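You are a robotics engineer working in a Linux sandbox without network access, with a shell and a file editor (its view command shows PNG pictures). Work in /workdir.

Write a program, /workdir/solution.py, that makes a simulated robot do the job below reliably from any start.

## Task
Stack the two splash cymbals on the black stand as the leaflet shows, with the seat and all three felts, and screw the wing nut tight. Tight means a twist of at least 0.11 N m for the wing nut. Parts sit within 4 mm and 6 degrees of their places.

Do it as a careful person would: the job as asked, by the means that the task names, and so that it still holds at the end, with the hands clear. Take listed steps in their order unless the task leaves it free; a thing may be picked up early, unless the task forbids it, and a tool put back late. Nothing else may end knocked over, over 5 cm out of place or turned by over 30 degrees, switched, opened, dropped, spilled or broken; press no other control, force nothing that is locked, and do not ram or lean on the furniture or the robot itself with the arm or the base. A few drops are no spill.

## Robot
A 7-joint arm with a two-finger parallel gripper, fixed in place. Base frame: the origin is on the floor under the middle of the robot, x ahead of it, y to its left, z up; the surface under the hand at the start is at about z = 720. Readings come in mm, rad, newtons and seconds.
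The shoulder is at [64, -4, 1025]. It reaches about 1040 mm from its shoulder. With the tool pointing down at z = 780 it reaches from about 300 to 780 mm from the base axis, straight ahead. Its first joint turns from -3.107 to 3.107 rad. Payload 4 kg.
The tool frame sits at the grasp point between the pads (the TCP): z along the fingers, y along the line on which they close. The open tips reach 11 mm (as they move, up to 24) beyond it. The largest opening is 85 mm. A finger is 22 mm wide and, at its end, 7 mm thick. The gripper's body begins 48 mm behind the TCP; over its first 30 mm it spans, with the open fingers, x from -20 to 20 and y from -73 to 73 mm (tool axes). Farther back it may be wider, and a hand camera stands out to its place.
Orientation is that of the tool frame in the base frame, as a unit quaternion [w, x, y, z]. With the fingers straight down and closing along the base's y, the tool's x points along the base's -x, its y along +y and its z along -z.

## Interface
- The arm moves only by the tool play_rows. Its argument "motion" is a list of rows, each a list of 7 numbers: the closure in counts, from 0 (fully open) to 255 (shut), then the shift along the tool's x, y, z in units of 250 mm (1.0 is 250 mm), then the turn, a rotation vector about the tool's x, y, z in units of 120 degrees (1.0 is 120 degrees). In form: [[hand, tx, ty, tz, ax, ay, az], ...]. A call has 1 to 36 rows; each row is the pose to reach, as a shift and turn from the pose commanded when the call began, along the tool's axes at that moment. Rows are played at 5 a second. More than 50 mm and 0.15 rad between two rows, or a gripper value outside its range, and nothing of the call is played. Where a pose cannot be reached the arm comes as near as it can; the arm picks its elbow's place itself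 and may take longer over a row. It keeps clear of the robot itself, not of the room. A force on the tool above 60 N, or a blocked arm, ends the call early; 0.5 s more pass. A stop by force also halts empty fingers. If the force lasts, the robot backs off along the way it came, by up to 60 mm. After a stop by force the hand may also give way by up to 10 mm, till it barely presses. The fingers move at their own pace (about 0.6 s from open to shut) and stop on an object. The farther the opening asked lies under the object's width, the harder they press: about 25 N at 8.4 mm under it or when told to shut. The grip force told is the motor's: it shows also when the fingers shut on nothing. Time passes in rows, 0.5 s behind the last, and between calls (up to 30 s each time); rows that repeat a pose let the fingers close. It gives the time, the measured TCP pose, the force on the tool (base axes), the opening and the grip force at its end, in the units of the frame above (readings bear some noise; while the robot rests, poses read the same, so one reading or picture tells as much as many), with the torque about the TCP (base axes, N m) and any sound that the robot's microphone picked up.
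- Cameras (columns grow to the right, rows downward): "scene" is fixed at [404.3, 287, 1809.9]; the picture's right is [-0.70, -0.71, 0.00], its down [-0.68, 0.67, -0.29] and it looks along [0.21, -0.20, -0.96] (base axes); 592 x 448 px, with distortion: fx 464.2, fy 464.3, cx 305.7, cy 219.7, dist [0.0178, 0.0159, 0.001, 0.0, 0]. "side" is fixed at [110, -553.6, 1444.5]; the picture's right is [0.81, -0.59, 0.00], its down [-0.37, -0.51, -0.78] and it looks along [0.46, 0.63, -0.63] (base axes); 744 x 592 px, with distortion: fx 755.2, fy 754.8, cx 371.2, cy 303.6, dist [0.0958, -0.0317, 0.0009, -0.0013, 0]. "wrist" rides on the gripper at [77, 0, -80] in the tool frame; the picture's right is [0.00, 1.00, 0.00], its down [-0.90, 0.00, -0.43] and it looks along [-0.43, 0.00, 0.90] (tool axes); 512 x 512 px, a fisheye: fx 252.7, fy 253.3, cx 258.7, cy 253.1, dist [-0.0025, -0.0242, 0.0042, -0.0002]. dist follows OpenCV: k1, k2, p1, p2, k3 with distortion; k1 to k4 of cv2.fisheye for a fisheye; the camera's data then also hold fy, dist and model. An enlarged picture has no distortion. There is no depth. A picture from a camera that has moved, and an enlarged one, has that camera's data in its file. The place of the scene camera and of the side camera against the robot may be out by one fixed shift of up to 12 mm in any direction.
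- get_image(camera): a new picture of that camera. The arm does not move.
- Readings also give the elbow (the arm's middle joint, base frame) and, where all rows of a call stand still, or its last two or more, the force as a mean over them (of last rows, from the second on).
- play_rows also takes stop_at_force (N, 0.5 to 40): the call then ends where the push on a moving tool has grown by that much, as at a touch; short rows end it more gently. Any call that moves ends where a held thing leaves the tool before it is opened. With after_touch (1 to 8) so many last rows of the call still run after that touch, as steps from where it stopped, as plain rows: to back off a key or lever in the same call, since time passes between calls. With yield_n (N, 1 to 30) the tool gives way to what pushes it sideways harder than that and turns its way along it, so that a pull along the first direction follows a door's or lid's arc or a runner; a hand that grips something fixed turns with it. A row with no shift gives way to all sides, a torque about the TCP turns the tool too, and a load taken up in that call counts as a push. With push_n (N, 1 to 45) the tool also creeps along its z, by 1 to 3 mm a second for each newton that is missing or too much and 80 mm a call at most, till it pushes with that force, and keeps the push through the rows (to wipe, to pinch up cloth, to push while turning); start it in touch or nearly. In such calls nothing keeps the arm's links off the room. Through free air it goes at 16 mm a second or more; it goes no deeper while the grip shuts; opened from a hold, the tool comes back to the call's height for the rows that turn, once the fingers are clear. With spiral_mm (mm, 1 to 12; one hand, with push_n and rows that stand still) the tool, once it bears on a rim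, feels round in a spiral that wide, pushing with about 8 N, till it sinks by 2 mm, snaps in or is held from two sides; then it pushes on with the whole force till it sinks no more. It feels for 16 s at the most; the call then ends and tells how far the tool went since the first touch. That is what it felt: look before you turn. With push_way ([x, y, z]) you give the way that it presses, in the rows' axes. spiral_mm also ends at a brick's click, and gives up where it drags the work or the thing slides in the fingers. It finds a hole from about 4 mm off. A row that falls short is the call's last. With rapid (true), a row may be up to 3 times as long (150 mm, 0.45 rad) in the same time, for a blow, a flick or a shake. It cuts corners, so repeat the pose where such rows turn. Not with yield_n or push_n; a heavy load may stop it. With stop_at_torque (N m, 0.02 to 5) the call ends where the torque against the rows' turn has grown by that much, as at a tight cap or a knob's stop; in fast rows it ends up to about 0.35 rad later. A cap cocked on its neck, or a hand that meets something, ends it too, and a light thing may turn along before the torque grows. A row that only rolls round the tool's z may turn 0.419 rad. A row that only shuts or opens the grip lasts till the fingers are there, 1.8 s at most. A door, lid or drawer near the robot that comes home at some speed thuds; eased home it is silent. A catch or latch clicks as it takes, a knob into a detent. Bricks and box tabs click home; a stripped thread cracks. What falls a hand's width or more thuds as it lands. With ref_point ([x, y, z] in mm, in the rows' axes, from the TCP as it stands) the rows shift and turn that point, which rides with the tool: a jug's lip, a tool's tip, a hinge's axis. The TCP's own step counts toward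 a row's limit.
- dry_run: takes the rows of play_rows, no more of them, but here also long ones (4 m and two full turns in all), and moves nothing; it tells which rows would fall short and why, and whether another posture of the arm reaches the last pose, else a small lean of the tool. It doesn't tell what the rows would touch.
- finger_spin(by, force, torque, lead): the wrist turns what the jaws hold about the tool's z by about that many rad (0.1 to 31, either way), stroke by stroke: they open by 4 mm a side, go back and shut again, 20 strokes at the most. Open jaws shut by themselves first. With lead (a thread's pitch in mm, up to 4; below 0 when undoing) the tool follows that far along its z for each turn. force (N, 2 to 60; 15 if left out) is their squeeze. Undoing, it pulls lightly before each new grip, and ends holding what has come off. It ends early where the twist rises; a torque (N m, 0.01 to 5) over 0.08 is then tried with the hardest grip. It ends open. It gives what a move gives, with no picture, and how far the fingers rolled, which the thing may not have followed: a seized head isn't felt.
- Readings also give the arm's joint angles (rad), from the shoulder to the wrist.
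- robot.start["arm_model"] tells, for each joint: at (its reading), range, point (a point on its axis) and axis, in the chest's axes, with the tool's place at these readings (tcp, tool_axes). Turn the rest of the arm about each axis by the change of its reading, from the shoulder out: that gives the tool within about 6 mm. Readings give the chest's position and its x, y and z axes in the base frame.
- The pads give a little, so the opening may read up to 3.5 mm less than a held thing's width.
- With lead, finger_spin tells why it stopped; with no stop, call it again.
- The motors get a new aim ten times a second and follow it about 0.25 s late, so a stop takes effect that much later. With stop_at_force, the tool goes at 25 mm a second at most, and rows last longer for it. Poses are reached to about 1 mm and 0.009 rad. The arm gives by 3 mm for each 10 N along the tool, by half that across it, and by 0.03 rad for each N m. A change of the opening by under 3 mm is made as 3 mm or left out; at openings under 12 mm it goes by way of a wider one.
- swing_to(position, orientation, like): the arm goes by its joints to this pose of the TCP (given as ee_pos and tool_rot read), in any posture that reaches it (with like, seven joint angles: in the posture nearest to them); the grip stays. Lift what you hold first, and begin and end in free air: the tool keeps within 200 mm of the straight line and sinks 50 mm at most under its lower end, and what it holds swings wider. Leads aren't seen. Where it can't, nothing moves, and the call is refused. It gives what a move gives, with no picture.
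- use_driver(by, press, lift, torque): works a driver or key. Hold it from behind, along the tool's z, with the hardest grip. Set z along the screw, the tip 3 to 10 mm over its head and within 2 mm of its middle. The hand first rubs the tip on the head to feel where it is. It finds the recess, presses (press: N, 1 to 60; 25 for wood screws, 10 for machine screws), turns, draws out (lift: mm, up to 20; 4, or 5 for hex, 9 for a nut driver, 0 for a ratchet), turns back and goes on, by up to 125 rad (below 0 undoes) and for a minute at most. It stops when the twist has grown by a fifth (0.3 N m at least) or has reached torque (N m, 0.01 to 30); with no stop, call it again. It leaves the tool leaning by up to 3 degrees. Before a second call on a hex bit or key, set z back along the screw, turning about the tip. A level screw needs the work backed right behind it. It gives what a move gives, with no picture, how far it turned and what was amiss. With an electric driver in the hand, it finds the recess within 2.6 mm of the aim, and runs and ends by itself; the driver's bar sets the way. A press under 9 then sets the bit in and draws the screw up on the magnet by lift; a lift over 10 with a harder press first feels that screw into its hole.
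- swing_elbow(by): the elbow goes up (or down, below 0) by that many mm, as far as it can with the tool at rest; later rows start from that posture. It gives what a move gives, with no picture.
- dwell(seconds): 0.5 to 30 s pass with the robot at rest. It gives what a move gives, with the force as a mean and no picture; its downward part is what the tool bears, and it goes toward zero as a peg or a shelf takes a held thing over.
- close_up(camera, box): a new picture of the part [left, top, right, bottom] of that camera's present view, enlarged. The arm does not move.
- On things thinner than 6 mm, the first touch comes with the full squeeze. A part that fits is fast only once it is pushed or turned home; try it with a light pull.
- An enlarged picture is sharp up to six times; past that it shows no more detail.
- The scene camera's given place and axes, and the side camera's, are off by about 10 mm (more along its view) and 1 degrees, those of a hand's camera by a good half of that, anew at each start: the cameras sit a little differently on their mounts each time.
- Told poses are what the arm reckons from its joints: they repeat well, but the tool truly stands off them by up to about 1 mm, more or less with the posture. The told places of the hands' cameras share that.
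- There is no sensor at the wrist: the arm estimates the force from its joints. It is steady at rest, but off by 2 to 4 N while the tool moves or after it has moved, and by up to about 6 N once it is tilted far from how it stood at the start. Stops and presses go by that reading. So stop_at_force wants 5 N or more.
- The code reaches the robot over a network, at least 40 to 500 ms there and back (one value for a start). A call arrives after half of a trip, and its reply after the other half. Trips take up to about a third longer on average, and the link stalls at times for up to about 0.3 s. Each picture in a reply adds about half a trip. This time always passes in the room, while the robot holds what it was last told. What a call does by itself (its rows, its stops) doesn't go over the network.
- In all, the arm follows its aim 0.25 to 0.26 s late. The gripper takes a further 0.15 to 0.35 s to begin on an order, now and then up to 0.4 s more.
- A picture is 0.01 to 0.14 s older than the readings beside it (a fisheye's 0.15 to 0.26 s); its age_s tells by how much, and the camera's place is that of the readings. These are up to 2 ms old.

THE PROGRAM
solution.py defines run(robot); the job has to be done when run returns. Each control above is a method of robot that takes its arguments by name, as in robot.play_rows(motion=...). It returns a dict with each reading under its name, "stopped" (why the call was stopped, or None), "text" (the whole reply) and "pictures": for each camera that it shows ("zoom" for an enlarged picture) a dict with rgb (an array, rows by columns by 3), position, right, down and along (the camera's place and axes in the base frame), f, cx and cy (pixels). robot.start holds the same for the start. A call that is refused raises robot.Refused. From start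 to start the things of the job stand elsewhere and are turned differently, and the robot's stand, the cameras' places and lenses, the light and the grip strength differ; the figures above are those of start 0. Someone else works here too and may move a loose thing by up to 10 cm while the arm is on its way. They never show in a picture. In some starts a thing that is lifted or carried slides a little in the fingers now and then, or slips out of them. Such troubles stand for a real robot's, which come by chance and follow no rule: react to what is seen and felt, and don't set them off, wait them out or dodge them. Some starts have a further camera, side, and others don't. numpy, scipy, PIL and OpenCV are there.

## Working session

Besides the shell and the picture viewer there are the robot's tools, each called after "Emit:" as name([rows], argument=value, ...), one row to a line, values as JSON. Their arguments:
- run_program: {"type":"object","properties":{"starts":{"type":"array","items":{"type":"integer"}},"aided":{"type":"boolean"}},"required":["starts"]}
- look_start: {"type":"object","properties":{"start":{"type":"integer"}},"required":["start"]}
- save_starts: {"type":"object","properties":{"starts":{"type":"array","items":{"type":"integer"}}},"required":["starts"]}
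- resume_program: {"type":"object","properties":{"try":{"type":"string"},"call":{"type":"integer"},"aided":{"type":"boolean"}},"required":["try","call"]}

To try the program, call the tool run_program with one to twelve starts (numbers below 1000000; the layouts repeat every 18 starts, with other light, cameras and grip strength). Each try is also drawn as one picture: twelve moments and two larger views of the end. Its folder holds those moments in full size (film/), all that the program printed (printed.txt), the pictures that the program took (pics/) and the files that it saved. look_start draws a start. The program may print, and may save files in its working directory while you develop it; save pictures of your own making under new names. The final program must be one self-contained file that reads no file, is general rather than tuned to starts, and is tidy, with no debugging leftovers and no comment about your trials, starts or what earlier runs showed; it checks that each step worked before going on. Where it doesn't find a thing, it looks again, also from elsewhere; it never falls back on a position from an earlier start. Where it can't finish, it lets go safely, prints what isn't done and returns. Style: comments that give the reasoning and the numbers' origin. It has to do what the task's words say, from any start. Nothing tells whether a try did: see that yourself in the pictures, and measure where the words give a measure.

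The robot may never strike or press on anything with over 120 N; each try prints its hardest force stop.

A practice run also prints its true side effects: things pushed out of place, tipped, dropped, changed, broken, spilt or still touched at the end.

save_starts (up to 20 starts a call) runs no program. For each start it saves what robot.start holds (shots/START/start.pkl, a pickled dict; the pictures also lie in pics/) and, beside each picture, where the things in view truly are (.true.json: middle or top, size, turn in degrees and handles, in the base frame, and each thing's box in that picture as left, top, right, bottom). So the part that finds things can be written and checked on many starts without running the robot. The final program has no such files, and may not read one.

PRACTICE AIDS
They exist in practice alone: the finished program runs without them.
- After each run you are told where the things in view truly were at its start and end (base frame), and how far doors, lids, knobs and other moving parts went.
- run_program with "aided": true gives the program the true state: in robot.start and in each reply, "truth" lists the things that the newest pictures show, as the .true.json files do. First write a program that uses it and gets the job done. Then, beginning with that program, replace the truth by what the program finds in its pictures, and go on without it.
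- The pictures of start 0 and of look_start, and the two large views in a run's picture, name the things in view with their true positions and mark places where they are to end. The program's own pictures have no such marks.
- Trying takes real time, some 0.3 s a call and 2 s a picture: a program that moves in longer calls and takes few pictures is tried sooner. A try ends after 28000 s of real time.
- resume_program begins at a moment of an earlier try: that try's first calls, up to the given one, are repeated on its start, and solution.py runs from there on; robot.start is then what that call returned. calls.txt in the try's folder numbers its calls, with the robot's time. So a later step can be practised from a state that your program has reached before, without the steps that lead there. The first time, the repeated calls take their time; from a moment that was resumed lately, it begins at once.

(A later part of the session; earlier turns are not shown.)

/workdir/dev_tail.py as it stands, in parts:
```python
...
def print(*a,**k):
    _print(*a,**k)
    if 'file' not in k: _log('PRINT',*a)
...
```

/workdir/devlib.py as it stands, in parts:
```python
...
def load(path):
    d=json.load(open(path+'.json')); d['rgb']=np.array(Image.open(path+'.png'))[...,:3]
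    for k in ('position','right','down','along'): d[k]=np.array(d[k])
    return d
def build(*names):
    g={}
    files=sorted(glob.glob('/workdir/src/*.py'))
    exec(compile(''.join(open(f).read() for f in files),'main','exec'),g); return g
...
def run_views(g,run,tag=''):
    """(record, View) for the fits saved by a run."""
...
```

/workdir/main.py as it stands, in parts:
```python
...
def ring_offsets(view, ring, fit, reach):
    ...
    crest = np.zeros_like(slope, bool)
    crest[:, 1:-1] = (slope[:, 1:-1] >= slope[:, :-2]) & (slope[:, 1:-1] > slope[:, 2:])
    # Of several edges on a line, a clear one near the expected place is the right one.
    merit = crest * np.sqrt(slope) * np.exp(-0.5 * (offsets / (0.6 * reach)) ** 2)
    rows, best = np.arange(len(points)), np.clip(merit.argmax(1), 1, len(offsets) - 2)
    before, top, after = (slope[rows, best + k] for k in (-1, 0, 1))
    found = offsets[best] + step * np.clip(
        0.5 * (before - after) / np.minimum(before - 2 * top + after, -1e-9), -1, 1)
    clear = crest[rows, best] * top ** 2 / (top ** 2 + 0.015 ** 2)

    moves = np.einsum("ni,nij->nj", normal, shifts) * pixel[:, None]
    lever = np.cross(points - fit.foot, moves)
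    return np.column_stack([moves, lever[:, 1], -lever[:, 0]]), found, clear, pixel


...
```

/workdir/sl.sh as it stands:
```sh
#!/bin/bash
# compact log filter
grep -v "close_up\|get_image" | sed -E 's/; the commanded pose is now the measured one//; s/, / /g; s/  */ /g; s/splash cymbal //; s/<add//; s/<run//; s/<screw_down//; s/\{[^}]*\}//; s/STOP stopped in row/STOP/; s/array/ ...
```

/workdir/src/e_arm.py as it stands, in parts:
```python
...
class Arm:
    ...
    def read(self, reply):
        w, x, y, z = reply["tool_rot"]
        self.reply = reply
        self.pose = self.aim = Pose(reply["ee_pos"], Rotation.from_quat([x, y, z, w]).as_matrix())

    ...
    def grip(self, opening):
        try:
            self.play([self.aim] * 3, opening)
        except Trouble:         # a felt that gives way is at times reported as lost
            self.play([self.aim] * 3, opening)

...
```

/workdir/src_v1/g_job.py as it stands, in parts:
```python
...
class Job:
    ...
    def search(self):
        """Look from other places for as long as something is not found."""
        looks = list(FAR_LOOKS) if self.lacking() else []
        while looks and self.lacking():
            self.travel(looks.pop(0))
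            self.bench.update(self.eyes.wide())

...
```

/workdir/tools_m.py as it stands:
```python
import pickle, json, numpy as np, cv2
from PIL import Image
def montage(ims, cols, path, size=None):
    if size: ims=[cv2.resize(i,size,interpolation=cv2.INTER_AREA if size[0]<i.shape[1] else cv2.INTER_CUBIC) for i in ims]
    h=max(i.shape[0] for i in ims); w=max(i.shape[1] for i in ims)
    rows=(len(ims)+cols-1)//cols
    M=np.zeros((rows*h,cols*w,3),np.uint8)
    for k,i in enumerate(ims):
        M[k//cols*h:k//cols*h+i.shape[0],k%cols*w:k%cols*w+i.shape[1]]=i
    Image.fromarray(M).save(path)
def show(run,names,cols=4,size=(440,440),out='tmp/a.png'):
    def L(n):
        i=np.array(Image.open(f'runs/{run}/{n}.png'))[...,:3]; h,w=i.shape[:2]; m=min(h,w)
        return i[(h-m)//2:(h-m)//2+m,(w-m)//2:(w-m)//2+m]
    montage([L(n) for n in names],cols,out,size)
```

View /workdir/tmp/m.png

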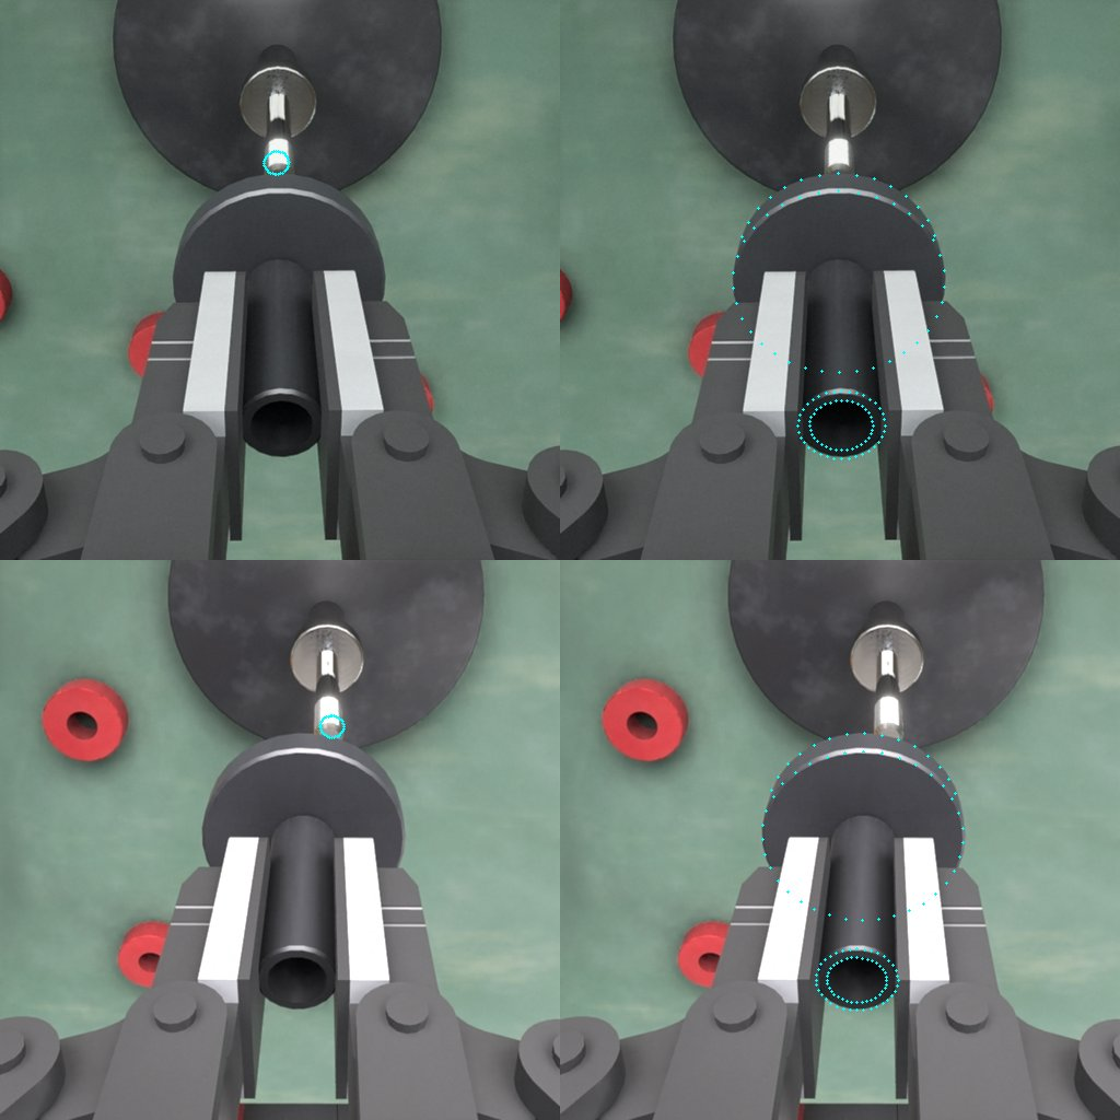

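```bash
cd /workdir; for s in 43 49 51 53 56 57; do echo == $s; grep -B3 -A3 "spiral_mm" runs/021_start$s/log.txt | grep -v "TEXT\|stand\|^--" | sed 's/F \[.*q3.7 [-0-9. ]*//' | W=210 ./sl.sh | grep "nut\|thread" | grep -v "seat"; done | head -50
```

```text
== 43
 67.7 #42 feel<thread 15  p [721.6 23.5 915.6] STOP 4 F
 79.6 #43 thread 2  p [720.3 20.4 849.4] STOP 2: it sank and bears again or is held from two sides
 81.3 #44 grip<let_go<thread 3 p [720.5 20.4 849.5] 
== 49
 76.7 #53 feel<thread 15  p [732.2 96.5 915.6] STOP 4 F
 84.6 #54 thread 2  p [728.5 95.2 849.8] STOP 2: it sank and bears again or is held from two sides
 86.2 #55 grip<let_go<thread 3 p [728.6 95.3 849.8] 
== 51
 49.6 #28 feel<thread 15  p [594.5 -59.4 913.6] STOP 4 F
 55.4 #29 thread 2  p [594.0 -59.6 848.5] STOP 2: it sank and bears again or is held from two sides
 56.9 #30 grip<let_go<thread 3 p [594.1 -59.6 848.5] 
 543.2 TRUE wing nut [595.0 -62.0 890.0] tilt 0 yaw 140.0 [877.0 902.0]
 544.5 #332 feel<thread 3  p [595.7 -61.5 898.0] STOP 3 F
 544.5 TRUE wing nut [595.0 -61.0 883.0] tilt 1 yaw 140.0 [870.0 896.0]
 549.3 #333 thread 2  p [595.3 -59.8 889.2] STOP 2: it sank and bears again or is held from two sides
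== 53
 55.2 #27 feel<thread 15  p [554.4 66.3 915.2] STOP 4 F
 62.9 #28 thread 2  p [553.5 64.7 849.1] STOP 2: it sank and bears again or is held from two sides
 64.6 #29 grip<let_go<thread 3 p [553.8 64.7 849.1] 
 305.1 TRUE wing nut [555.0 64.0 890.0] tilt 0 yaw 136.0 [877.0 902.0]
 306.5 #164 feel<thread 3  p [558.0 64.1 897.3] STOP 3 F
 306.5 TRUE wing nut [557.0 65.0 883.0] tilt 1 yaw 137.0 [870.0 896.0]
 314.8 #165 thread 2  p [557.9 64.1 888.4] STOP 2: it sank and bears again or is held from two sides
 314.8 TRUE wing nut [555.0 65.0 875.0] tilt 0 yaw 142.0 [862.0 887.0]
 323.1 #166 turn<thread 36  p [556.6 66.9 887.6] 
== 56
 56.6 #27 feel<thread 15  p [604.8 -30.5 913.3] STOP 4 F
 67.6 #28 thread 2  p [600.3 -29.9 847.6] STOP 2: it sank and bears again or is held from two sides
 69.4 #29 grip<let_go<thread 3 p [600.5 -29.9 847.6] 
 389.1 TRUE wing nut [601.0 -31.0 887.0] tilt 2 yaw 136.0 [873.0 900.0]
 390.4 #208 feel<thread 3  p [600.3 -30.8 900.9] STOP 3 F
 390.4 TRUE wing nut [602.0 -32.0 883.0] tilt 1 yaw 136.0 [871.0 896.0]
 398.4 #209 thread 2  p [597.8 -28.8 891.6] STOP 2: it sank and bears again or is held from two sides
 398.4 TRUE wing nut [599.0 -30.0 875.0] tilt 0 yaw 135.0 [862.0 887.0]
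 406.8 #210 turn<thread 36  p [598.3 -31.3 890.3] 
== 57
 50.8 #27 feel<thread 15  p [651.9 -36.6 915.0] STOP 4 F
 59.6 #28 thread 2  p [648.5 -35.8 849.1] STOP 2: it sank and bears again or is held from two sides
 61.2 #29 grip<let_go<thread 3 p [648.5 -35.7 849.1] 
```

```bash
cd /workdir; for s in 44 51; do n=$(grep -n "PRINT With the felt" runs/021_start$s/log.txt | head -1 | cut -d: -f1); sed -n $((n-6)),$((n+8))p runs/021_start$s/log.txt | W=140 ./sl.sh; echo; done;  grep -n "no longer" -B3 runs/021_start56/log.txt | W=140 ./sl.sh; n=$(grep -n "PRINT With the large" runs/021_start43/log.txt | head -1 | cut -d: -f1); sed -n $((n-8)),$((n+10))p runs/021_start43/log.txt | W=140 ./sl.sh
```

```text
 197.6 FIND f049 identify<sight<pick felt [601.7 246.1 720. ] d [-0.5 -0.1 0. ] tilt 0.0 sup 0.99
 201.3 #99 grip<pick<take 3 p [602.6 246.7 748.0] F [-0.6 -0.5 2.7] Tz 0.02 w 26.2 36.1 q3/7 -0.012 -0.079 
 201.3 TRUE cymbal felt [604.0 247.0 727.0] tilt 0 yaw 46.0 [720.0 733.0]
 203.9 #100 move<pick<take 8 p [602.4 245.8 936.1] F [-0.1 0.0 -0.5] Tz 0.07 w 8.0 2.6 q3/7 -0.017 -0.077 STOP 8: the held thing left the to
 203.9 TEXT 0.07] | gripper_width: 8.0 | gripper_force: 2.6 | joint angles: [0.414 0.768 -0.017 1.068 0.01 1.306 -0.077] | elbow: [330.0 112
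 203.9 TRUE cymbal felt [605.0 247.0 726.0] tilt 0 yaw 37.0 [720.0 733.0]
 203.9 PRINT With the felt: stopped in row 8: the held thing left the tool. Looking again.
 205.4 #101 grip<withdraw 3 p [602.4 245.9 936.1] F [-0.1 0.1 -0.8] Tz 0.07 w 0.0 30.4 q3/7 -0.017 -0.079 
 209.3 #102 swing<travel 0 p [399.7 -0.3 1060.3] F [-1.8 -0.4 -0.4] Tz -0.09 w 0.0 30.5 q3/7 0.017 0.009 
 211.6 #103 grip<overlook 3 p [400.0 -0.1 1060.3] F [-1.9 -0.5 -0.4] Tz -0.09 w 85.1 0.1 q3/7 0.016 0.009 
 211.6 FIND f050 find_stand<update<overlook large [630.3 9.4 825.7] d [-0.8 0.4 0. ] tilt 0.0 sup 1.00
 211.6 BENCH [631.1 9. 720. ] [('wing' [331.0 -192.0] 66.0) ('small' [570.0 -287.0] 0.0) ('felt' [783.0 -107.0] 0.0) ('felt' [603.0 249.0] 0

 72.1 FIND f021 identify<sight<pick felt [ 563. -182.7 720. ] d [-0.3 -0.2 0. ] tilt 0.0 sup 0.93
 73.8 #43 grip<pick<take 3 p [563.5 -181.9 747.2] F [1.0 1.0 2.2] Tz 0.09 w 26.6 30.0 q3/7 0.009 0.182 
 73.8 TRUE cymbal felt [565.0 -182.0 727.0] tilt 0 yaw -165.0 [720.0 733.0]
 75.7 #44 move<pick<take 8 p [563.1 -182.5 936.1] F [2.2 0.5 -3.0] Tz 0.0 w 0.0 23.1 q3/7 0.012 0.182 STOP 8: the held thing left the tool
 75.7 TEXT .0] | gripper_width: 0.0 | gripper_force: 23.1 | joint angles: [-0.344 0.623 0.012 1.344 -0.007 1.176 0.182] | elbow: [289.0 -88.
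 75.7 TRUE cymbal felt [566.0 -183.0 726.0] tilt 0 yaw -173.0 [720.0 733.0]
 75.7 PRINT With the felt: stopped in row 8: the held thing left the tool. Looking again.
 76.9 #45 grip<withdraw 3 p [563.2 -182.5 936.2] F [2.0 0.6 -2.9] Tz 0.01 w 0.0 23.1 q3/7 0.012 0.182 
 79.8 #46 swing<travel 0 p [399.4 0.3 1060.2] F [1.9 0.7 -1.6] Tz -0.04 w 0.0 23.1 q3/7 -0.014 0.017 
 81.7 #47 grip<overlook 3 p [399.5 0.2 1060.1] F [2.0 0.7 -1.6] Tz -0.05 w 85.3 0.0 q3/7 -0.014 0.017 
 81.7 FIND f022 find_stand<update<overlook stand [595.7 -60.9 720. ] d [2.3 0.1 0. ] tilt 0.0 sup 0.79
 81.7 BENCH [593.5 -60.9 720. ] [('wing' [776.0 -54.0] 178.0) ('large' [740.0 255.0] 0.0) ('small' [629.0 -341.0] 0.0) ('felt' [567.0 -184.0

197- 175.8 #87 feel<pick<take 7  p [594.6 -181.0 745.3] F [0.6 -0.1 0.0] Tz -0.15 w 54.0 0.2 q3/7 0.009 -0.695 
199- 175.8 FIND f040 identify<sight<pick felt [ 588.1 -183.8 720. ] d [-6.9 -2.2 0. ] tilt 0.0 sup 0.49
200: 175.8 PRINT With the felt: the felt is no longer where it was. Looking again.
--
219- 195.4 #100 feel<pick<take 7  p [595.5 -181.3 746.2] F [-0.5 -0.1 -1.0] Tz -0.04 w 54.0 0.1 q3/7 0.023 -0.7 
221- 195.4 FIND f044 identify<sight<pick felt [ 593. -181.7 720. ] d [-1.8 -0.5 0. ] tilt 0.0 sup 0.50
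222: 195.4 PRINT With the felt: the felt is no longer where it was. Looking again.
--
240- 211.1 TRUE cymbal felt [675.0 -151.0 726.0] tilt 0 yaw 93.0 [720.0 733.0]
241- 211.1 FIND f047 identify<sight<pick felt [ 602.4 -177.8 720. ] d [5.3 4.2 0. ] tilt 0.0 sup 0.37
242: 211.1 PRINT With the felt: the felt is no longer where it was. Looking again.
 127.3 #73 move<pick<gather 2 p [868.7 18.2 778.0] F [-0.5 -0.5 1.1] Tz 0.13 w 38.3 0.1 q3/7 0.016 -0.202 
 129.4 #74 feel<pick<gather 7  p [882.2 17.3 749.0] F [-1.0 1.6 1.9] Tz 0.1 w 38.3 0.0 q3/7 0.016 -0.199 
 129.4 FIND f035 identify<sight<pick nut [889.1 16.9 720. ] d [-0.5 0.3 0. ] tilt 0.0 sup 0.95
 131.4 #76 grip<pick<gather 3 p [882.3 17.1 749.9] F [-0.3 0.7 2.2] Tz -0.02 w 22.0 21.9 q3/7 0.01 -0.194 
 131.4 TRUE wing nut [890.0 17.0 733.0] tilt 0 yaw 172.0 [720.0 745.0]
 133.0 #77 move<pick<gather 4 p [860.9 19.2 794.7] F [0.4 -0.1 1.2] Tz -0.01 w 0.0 16.1 q3/7 0.012 -0.199 STOP 4: the held thing left the to
 133.0 TRUE wing nut [870.0 26.0 732.0] tilt 0 yaw 171.0 [720.0 745.0]
 133.0 PRINT With the large cymbal: stopped in row 4: the held thing left the tool. Looking again.
 134.3 #78 grip<withdraw 3 p [860.9 19.2 794.7] F [0.4 -0.2 1.1] Tz 0.0 w 0.0 16.5 q3/7 0.012 -0.199 
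 136.0 #79 move<rise<withdraw 5 p [861.2 19.4 936.2] F [-0.8 0.7 0.9] Tz 0.09 w 0.0 17.1 q3/7 0.005 -0.171 
 140.5 #80 swing<travel 0 p [399.7 -0.2 1060.2] F [0.6 -1.1 1.2] Tz 0.23 w 0.0 16.8 q3/7 -0.016 0.01 
 142.6 #81 grip<overlook 3 p [399.9 -0.1 1060.2] F [0.5 -1.0 1.0] Tz 0.23 w 85.3 0.0 q3/7 -0.016 0.01 
 142.6 FIND f036 find_stand<update<overlook stand [723.7 19.4 720. ] d [3.8 1.1 0. ] tilt 0.0 sup 0.75
 142.6 FIND f037 identify<find_grey_parts<update nut [868.9 25.2 720. ] d [-21.1 -0.8 0. ] tilt 0.0 sup 0.88
 142.6 BENCH [719.9 18.4 720. ] [('large' [665.0 320.0] 0.0) ('small' [844.0 -267.0] 0.0) ('felt' [740.0 -152.0] 0.0) ('felt' [737.0 194.0] 
```

```bash
cd /workdir; sed -n 190,199p runs/021_start56/log.txt | W=140 ./sl.sh; sed -n 212,221p runs/021_start56/log.txt | grep -v "#" | W=140 ./sl.sh; python3 -c "
import glob
from PIL import Image
fs=[glob.glob(p)[0] for p in ('runs/021_start56/f039*','runs/021_start56/f040*','runs/021_start56/f044*')]
ims=[Image.open(f).resize((440,440)) for f in fs]
M=Image.new('RGB',(1320,440))
for i,im in enumerate(ims): M.paste(im,(i*440,0))
M.save('tmp/m.png')
"
```

```text
 165.3 GRIP felt [630.9 200.4 720. ] (0 33 ([ 0.3 1. 0. 1.2 -0. 0.9 0. ]))
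 165.3 GRIP felt [ 597.2 -182.3 720. ] (0 8 ([-0.3 0.9 0. 1.4 0. 0.8 -0.7]))
 170.1 #83 swing<travel 0 p [597.5 -182.3 936.4] F [0.1 1.4 -1.4] Tz -0.16 w 85.3 0.1 q3/7 0.003 -0.719 
 171.9 #84 move<pick<take 5 p [597.0 -182.5 800.8] F [-0.3 0.0 0.0] Tz -0.31 w 54.0 0.1 q3/7 0.014 -0.712 
 171.9 FIND f039 identify<sight<pick felt [ 595. -181.6 720. ] d [-2.2 0.7 0. ] tilt 0.0 sup 0.77
 173.6 #86 move<pick<take 2 p [594.9 -180.9 778.3] F [-0.1 -0.4 -1.2] Tz -0.08 w 54.0 0.1 q3/7 0.016 -0.712 
 175.8 #87 feel<pick<take 7  p [594.6 -181.0 745.3] F [0.6 -0.1 0.0] Tz -0.15 w 54.0 0.2 q3/7 0.009 -0.695 
 175.8 FIND f040 identify<sight<pick felt [ 588.1 -183.8 720. ] d [-6.9 -2.2 0. ] tilt 0.0 sup 0.49
 183.6 GRIP felt [631. 200.7 720. ] (0 35 ([ 0.3 1. 0. 1.2 -0. 0.9 0. ]))
 183.6 GRIP felt [ 597.2 -182.4 720. ] (0 8 ([-0.3 0.9 0. 1.4 0. 0.8 -0.7]))
 191.6 FIND f043 identify<sight<pick felt [ 594.8 -181.2 720. ] d [-2.4 1.1 0. ] tilt 0.0 sup 0.73
 195.4 FIND f044 identify<sight<pick felt [ 593. -181.7 720. ] d [-1.8 -0.5 0. ] tilt 0.0 sup 0.50
```

View /workdir/tmp/m.png

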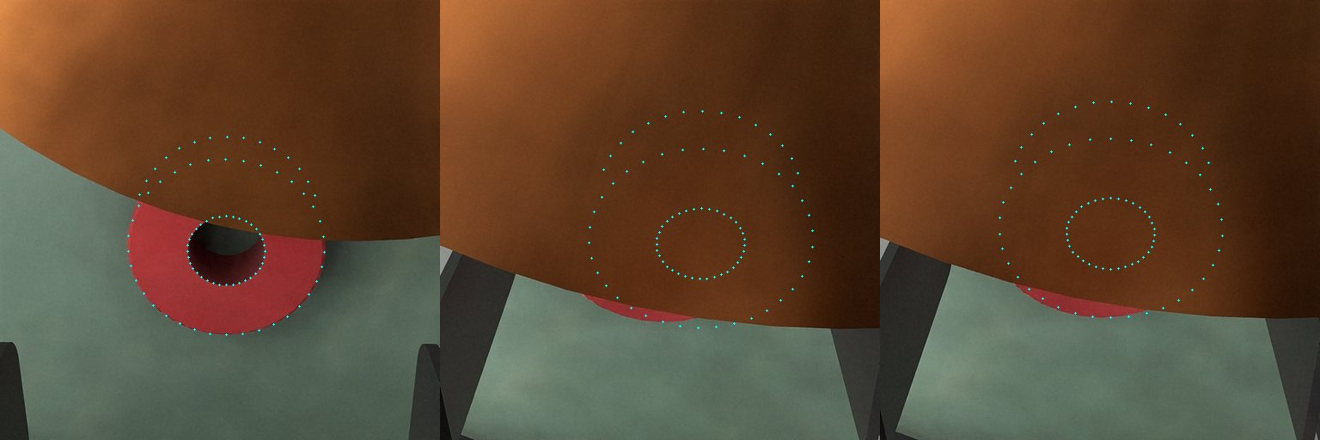

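```bash
cd /workdir; cat > t16.py <<'EOF'
from devlib import *
import re,os,collections
src=''.join(open(f).read() for f in sorted(glob.glob('/workdir/src/*.py')))
def variant(thr,sig):
    s=src.replace('0.015 ** 2)','%g ** 2)'%thr)
    g={}; exec(compile(s,'m','exec'),g); g['sig']=sig; return g
V={'now':variant(0.015,0),'b1':variant(0.015,1.0),'t3':variant(0.03,0),'b1t2':variant(0.02,1.0),'b15':variant(0.015,1.5)}
g=V['now']; rng=np.random.default_rng(0)
res=collections.defaultdict(list)
runs=[r for r in sorted(os.listdir('runs')) if r[:3]=='021']
for run in runs[int(sys.argv[1])::2]:
    cnt=collections.Counter()
    for d,v in run_views(g,run,''):
        if 'k' not in d or d['tag']=='fallen': continue
        key=d['tag']+('W' if d['pos'][2]>1500 else '')
        cnt[key]+=1
        if cnt[key]>5: continue
        a=rng.uniform(0,6.28); R=d['rings'][0][0]
        shift=np.array([np.cos(a),np.sin(a),0])*(d['search']*1.5+(12 if R>30 else max(R,10)))
        row=[]
        for n,G in V.items():
            w=G['View'](v.picture); w.position,w.axes=v.position,v.axes
            if G['sig']: w.colours=G['blur'](w.colours,G['sig'])
            p=G['find'](w,d['rings'],G['Fit'](*d['guess']),d['search'],**d['k'])
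            q=G['find'](w,d['rings'],G['Fit'](d['guess'][0]+shift,d['guess'][1]),d['search'],**d['k'])
            row+=[p.support,q.support,np.linalg.norm(p.foot-d['foot'])]
        res[key].append((run,d['n'],*row))
pickle.dump(dict(res),open(f'tmp/res16_{sys.argv[1]}.pkl','wb'))
EOF
time (OMP_NUM_THREADS=1 python3 t16.py 0 & OMP_NUM_THREADS=1 python3 t16.py 1; wait); python3 - <<'EOF'
import pickle,numpy as np,collections
res=collections.defaultdict(list)
for k in (0,1):
    for a,b in pickle.load(open(f'/workdir/tmp/res16_{k}.pkl','rb')).items(): res[a]+=b
print('%-24s'%'',*['%-26s'%n for n in ('now','b1','t3','b1t2','b15')])
for k in sorted(res):
    a=np.array([r[2:] for r in res[k]])
    print('%-20s%3d '%(k,len(a)),*['+%2.0f %2.0f %2.0f -%2.0f %2.0f d%3.1f    '%(100*a[:,i].min(),100*np.percentile(a[:,i],15),100*np.median(a[:,i]),100*np.median(a[:,i+1]),100*np.percentile(a[:,i+1],95),np.percentile(a[:,i+2],90)) for i in range(0,15,3)])
EOF
```

```text
                         now                        b1                         t3                         b1t2                       b15                       
find_rod_felt        47  +37 81 88 -33 51 d0.0     +30 74 83 -20 29 d0.1     +27 72 81 -17 28 d0.1     +25 71 81 -15 22 d0.1     +25 68 80 -15 22 d0.2    
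find_rod_feltW       24  +62 86 89 -22 39 d0.0     +77 81 85 -14 22 d0.2     +54 81 86 -12 24 d0.0     +75 79 84 -10 18 d0.2     +71 79 83 -11 21 d0.3    
find_rod_large       27  +61 64 73 -29 42 d0.0     +58 60 67 -21 27 d0.1     +56 59 65 -17 27 d0.0     +56 58 65 -17 25 d0.1     +56 58 64 -17 23 d0.2    
find_rod_seat        24  +61 64 73 -36 51 d0.0     +49 55 60 -22 28 d1.5     +53 55 62 -21 28 d0.1     +47 51 57 -18 25 d1.0     +43 47 54 -17 24 d1.4    
find_rod_small       29  +47 50 70 -31 44 d0.0     +39 41 62 -22 27 d0.2     +41 44 63 -19 27 d0.1     +37 39 57 -19 24 d0.2     +32 37 54 -19 23 d0.4    
find_rod_stand       12  +64 68 73 -24 36 d0.0     +53 61 66 -15 20 d1.5     +59 64 68 -16 23 d0.0     +53 59 64 -13 15 d1.5     +41 46 59 -12 17 d1.6    
find_rod_tip         60  +48 65 95 -42 73 d0.0     +44 58 90 -32 68 d0.4     +42 60 86 -29 67 d0.2     +40 53 87 -26 65 d0.4     +44 54 83 -28 63 d2.0    
find_rod_tipW        24  +77 96 100 -50 76 d0.0     +64 91 99 -39 57 d0.1     +71 90 99 -38 64 d0.0     +60 89 99 -36 58 d0.1     +52 85 99 -40 57 d0.2    
find_stand_large     58  +62 99 99 -16 31 d0.0     +56 97 99 - 9 90 d0.1     +58 95 98 - 9 91 d0.0     +55 95 98 - 8 94 d0.0     +54 95 98 -10 97 d0.1    
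find_stand_stand     60  +22 65 81 -24 36 d0.0     +18 57 75 -13 29 d1.3     +11 56 74 -13 20 d0.5     +12 52 72 -11 26 d1.4     +17 47 69 -13 36 d1.3    
identify_felt        59  +49 90 97 -28 55 d0.0     +21 84 95 -14 26 d0.0     +26 82 91 -14 30 d0.0     +15 82 92 -11 22 d0.0     +11 76 92 -10 20 d0.1    
identify_nut         56  +11 39 67 -36 60 d0.0     +10 28 53 -26 47 d3.9     +11 29 58 -23 47 d2.6     +10 27 50 -21 44 d4.1     +12 22 48 -20 42 d3.3    
identify_seat        60  + 9 32 63 -28 52 d0.0     + 5 22 55 -18 36 d3.6     + 3 23 60 -16 37 d3.3     + 4 19 52 -14 33 d3.4     + 4 19 45 -14 33 d3.3    
line_up_felt         35  +54 80 91 -39 49 d0.0     +47 76 86 -27 34 d0.1     +45 68 83 -26 34 d0.1     +44 72 83 -25 32 d0.1     +45 71 82 -24 32 d0.2    
line_up_nut           8  +94 94 95 -49 57 d0.0     +89 92 95 -39 44 d0.1     +91 92 94 -39 44 d0.0     +88 91 94 -36 40 d0.1     +87 92 94 -36 39 d0.1    
line_up_seat         12  +66 79 82 -38 48 d0.0     +57 72 77 -26 32 d0.3     +63 72 76 -25 33 d0.2     +57 68 75 -24 30 d0.3     +56 64 72 -24 29 d0.3    
look_large           24  +67 82 88 -28 43 d0.0     +62 71 82 -25 42 d0.1     +65 78 85 -21 36 d0.0     +61 70 80 -22 39 d0.1     +57 64 74 -24 45 d0.2    
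look_small           27  +44 74 82 -26 42 d0.0     +25 70 76 -18 26 d0.7     +25 70 76 -18 26 d0.1     +21 68 73 -16 23 d0.3     +21 63 70 -19 38 d0.3    
see_cymbal_largeW    60  +74 87 93 -21 28 d0.0     +66 79 90 -13 17 d0.1     +73 84 91 -12 16 d0.0     +66 78 88 -11 15 d0.1     +64 72 82 -12 19 d0.1    
see_cymbal_smallW    60  +42 78 89 -26 38 d0.0     +39 70 84 -16 23 d0.2     +45 71 84 -15 24 d0.0     +37 66 81 -14 20 d0.2     +36 62 78 -15 22 d0.3    
real	1m51.807s
user	3m40.886s
sys	0m0.543s
```

```bash
cd /workdir; cat > drops.py <<'EOF'
import re,sys,glob,numpy as np
for f in sorted(sum([glob.glob(f'runs/{p}*/log.txt') for p in sys.argv[1:]],[])):
    L=open(f).read().split('\n'); grip=None
    for i,l in enumerate(L):
        if re.search(r'#\d+ (grip<pick|lift_cymbal<add<run 11)',l): grip=l
        if 'left the tool' in l and re.search(r'#\d+ ',l) and 'TEXT' not in l and grip:
            P=lambda s:np.array(eval(re.search(r' p (\[.*?\])',s).group(1)))
            T=[re.sub(r'\s+',' ',x[12:])[6:60] for x in L[i+1:i+9] if 'TRUE' in x][:1]
            print(f[5:16],l.split()[2][:22],re.search(r'row \d+|$',l).group(0),'dt %.1f'%(float(l.split()[0])-float(grip.split()[0])),'grip',P(grip).round(),re.search(r' w (\S+ \S+)',grip).group(1),'at',P(l).round(),T)
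EOF
python3 drops.py 015 016 017 018 019 020 021 | cut -c1-200; grep "BENCH\|GRIP" runs/021_start49/log.txt | tail -3 | cut -c1-200
```

```text
016_start49 swing<<genexpr><travel  dt 5.5 grip [604.  93. 749.] 21.6 33.1 at [440. 139. 903.] ['wing nut [492.0, 151.0, 731.0] tilt 90 yaw -45.0 [719.']
016_start51 move<pick<take row 5 dt 1.4 grip [771. -58. 749.] 22.0 30.0 at [744. -56. 848.] ['wing nut [762.0, -55.0, 732.0] tilt 0 yaw 162.0 [720.0']
016_start51 move<pick<take row 4 dt 1.3 grip [687.  88. 747.] 21.2 29.8 at [687.  88. 840.] ['wing nut [686.0, 85.0, 732.0] tilt 0 yaw 115.0 [720.0,']
016_start51 move<pick<take row 5 dt 1.3 grip [686.  86. 747.] 21.6 29.7 at [686.  84. 864.] ['wing nut [646.0, 77.0, 731.0] tilt 90 yaw 157.0 [712.0']
016_start52 move<pick<take row 7 dt 1.9 grip [ 680. -130.  747.] 21.6 43.0 at [ 680. -130.  907.] ['wing nut [589.0, -51.0, 731.0] tilt 90 yaw -160.0 [712']
018_start42 swing<<genexpr><travel  dt 4.4 grip [540. -40. 746.] 22.0 27.3 at [545. -46. 936.] ['wing nut [594.0, -75.0, 731.0] tilt 96 yaw 57.0 [719.0']
018_start42 move<put_down<take row 3 dt 19.3 grip [594. -72. 745.] 50.4 26.8 at [578. -82. 843.] ['cymbal felt [471.0, -99.0, 726.0] tilt 0 yaw -3.0 [720']
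019_start56 move<put_down<take row 15 dt 5.5 grip [457. -50. 745.] 50.5 28.5 at [464. -46. 763.] ['wing nut [461.0, -34.0, 733.0] tilt 0 yaw 59.0 [720.0,']
020_start41 move<pick<take row 6 dt 1.7 grip [ 562. -106.  747.] 21.9 41.5 at [ 563. -106.  893.] ['wing nut [547.0, -131.0, 732.0] tilt 0 yaw -143.0 [720']
020_start41 grip<pick<take row 3 dt 0.0 grip [ 564. -135.  746.] 0.0 33.4 at [ 564. -135.  746.] ['wing nut [538.0, -106.0, 733.0] tilt 82 yaw -40.0 [710']
020_start57 swing<<genexpr><travel  dt 4.7 grip [ 510. -132.  747.] 22.0 31.6 at [ 509. -132.  936.] ['wing nut [492.0, -142.0, 731.0] tilt 90 yaw -56.0 [718']
021_start43 move<pick<gather row 4 dt 1.6 grip [882.  17. 750.] 22.0 21.9 at [861.  19. 795.] ['wing nut [870.0, 26.0, 732.0] tilt 0 yaw 171.0 [720.0,']
021_start44 move<pick<take row 8 dt 2.6 grip [603. 247. 748.] 26.2 36.1 at [602. 246. 936.] ['cymbal felt [605.0, 247.0, 726.0] tilt 0 yaw 37.0 [720']
021_start51 move<pick<take row 8 dt 1.9 grip [ 564. -182.  747.] 26.6 30.0 at [ 563. -182.  936.] ['cymbal felt [566.0, -183.0, 726.0] tilt 0 yaw -173.0 [']
021_start51 move<put_down<take row 7 dt 3.3 grip [772. -57. 749.] 22.0 29.6 at [686.  89. 765.] ['wing nut [678.0, 138.0, 730.0] tilt 134 yaw -162.0 [71']
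021_start51 swing<<genexpr><travel  dt 7.7 grip [676. 146. 744.] 50.4 29.3 at [670. 149. 936.] ['wing nut [647.0, 208.0, 731.0] tilt 90 yaw -164.0 [712']
021_start51 grip<pick<take row 3 dt 0.0 grip [631. 193. 746.] 0.0 24.3 at [631. 193. 746.] ['wing nut [593.0, 207.0, 731.0] tilt 90 yaw -58.0 [719.']
021_start57 move<pick<take row 5 dt 1.3 grip [386. -59. 746.] 22.0 32.5 at [387. -59. 848.] ['wing nut [391.0, -61.0, 732.0] tilt 0 yaw 70.0 [720.0,']
 637.2    BENCH [729.2  93.9 720. ] [('wing', [611.0, 88.0], 116.0)] cpu 0.4
 641.8    BENCH [729.2  93.9 720. ] [('wing', [611.0, 88.0], 116.0), ('felt', [771.0, 172.0], 0.0)] cpu 0.5
 641.8    GRIP felt [770.9 172.3 720. ] None
```

```bash
cd /workdir; n=$(grep -n "PRINT With the wing nut: the held" runs/021_start51/log.txt | head -1 | cut -d: -f1); sed -n $((n-22)),$((n+62))p runs/021_start51/log.txt | grep "wing nut\|FALLEN f.*sight\|feel<\|grip<pick\|PLAN\|put_down" | grep -v BENCH | W=130 ./sl.sh
```

```text
 349.1 GRIP wing nut [680.9 131.7 739.2] (15 29 ([0.4 1.1 0. 1.1 0.3 1. 1.3]))
 356.4 FALLEN f100 identify<sight<pick [677.9 138.3 731. ] dir 108 tilt 129 sup 0.87
 360.5 #233 feel<pick<take 7  p [676.0 145.7 743.6] F [1.5 2.1 0.8] Tz 0.11 w 66.2 0.0 q3/7 0.005 1.36 
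 360.5 FALLEN f102 identify<sight<pick [678.5 137.7 731. ] dir 107 tilt 125 sup 0.90
 363.2 #235 grip<pick<take 3 p [676.1 145.7 744.1] F [1.8 2.2 0.3] Tz 0.08 w 50.4 29.3 q3/7 0.005 1.36 
 363.2 TRUE wing nut [678.0 138.0 730.0] tilt 133 yaw -162.0 [714.0 747.0]
 364.5 TRUE wing nut [675.0 149.0 776.0] tilt 133 yaw -162.0 [759.0 792.0]
 364.5 PLAN_YAW (([670. 150. 728.7]) 216.0 52 1.365 False) 110 cpu 0.0
 366.2 #237 move<rise<put_down 5 p [671.5 157.1 935.9] F [-0.6 0.5 -1.9] Tz 0.08 w 50.4 29.7 q3/7 -0.026 1.447 
 366.2 TRUE wing nut [674.0 150.0 922.0] tilt 134 yaw -162.0 [906.0 939.0]
 370.9 TRUE wing nut [647.0 208.0 731.0] tilt 90 yaw -164.0 [712.0 750.0]
 370.9 PRINT With the wing nut: the held thing left the tool. Looking again.
 380.5 GRIP wing nut [640.8 219.5 730.5] (15 13 ([ 0.2 1. 0. 1.2 -0.3 0.9 -1.5]))
 389.9 FALLEN f108 identify<sight<pick [645.4 207.6 731. ] dir -73 tilt 88 sup 0.79
 393.9 #251 feel<pick<take 7  p [646.9 199.4 743.5] F [1.3 0.8 -1.8] Tz 0.19 w 65.9 0.0 q3/7 -0.005 -1.471 
 393.9 FALLEN f110 identify<sight<pick [645.1 209.1 731. ] dir -73 tilt 89 sup 0.84
 397.2 #253 grip<pick<take 3 p [646.9 199.2 745.8] F [2.5 0.7 0.9] Tz 0.25 w 0.0 23.1 q3/7 -0.003 -1.473 
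 397.2 TRUE wing nut [662.0 234.0 731.0] tilt 90 yaw -169.0 [712.0 750.0]
 397.2 PRINT With the wing nut: the jaws missed the wing nut. Looking again.
 406.4 GRIP wing nut [654.9 245.9 730.4] (0 13 ([ 0.4 1.1 0. 1. -0. 1. 0.2]))
 414.7 FALLEN f116 identify<sight<pick [661.9 233.3 731. ] dir -78 tilt 87 sup 0.88
 418.6 #266 feel<pick<take 7  p [663.1 228.8 741.0] F [1.9 2.1 0.7] Tz 0.12 w 65.9 0.0 q3/7 -0.021 0.152 
 418.6 FALLEN f118 identify<sight<pick [661.8 233. 731. ] dir -77 tilt 86 sup 0.88
 421.6 #268 grip<pick<take 3 p [663.2 229.5 744.0] F [2.3 2.3 3.1] Tz 0.09 w 18.0 29.8 q3/7 -0.021 0.147 
 421.6 TRUE wing nut [665.0 226.0 731.0] tilt 89 yaw -150.0 [718.0 744.0]
 422.9 TRUE wing nut [665.0 226.0 773.0] tilt 89 yaw -150.0 [760.0 786.0]
 422.9 PLAN_YAW (([620. 210. 727.6]) 216.0 44 0.147 False) 50 cpu 0.0
 424.6 #270 move<rise<put_down 5 p [662.7 228.8 935.7] F [1.6 1.3 -2.8] Tz 0.1 w 18.0 30.1 q3/7 -0.026 0.148 
 424.6 TRUE wing nut [664.0 226.0 923.0] tilt 89 yaw -150.0 [910.0 936.0]
 427.4 TRUE wing nut [619.0 206.0 928.0] tilt 49 yaw -140.0 [907.0 950.0]
```

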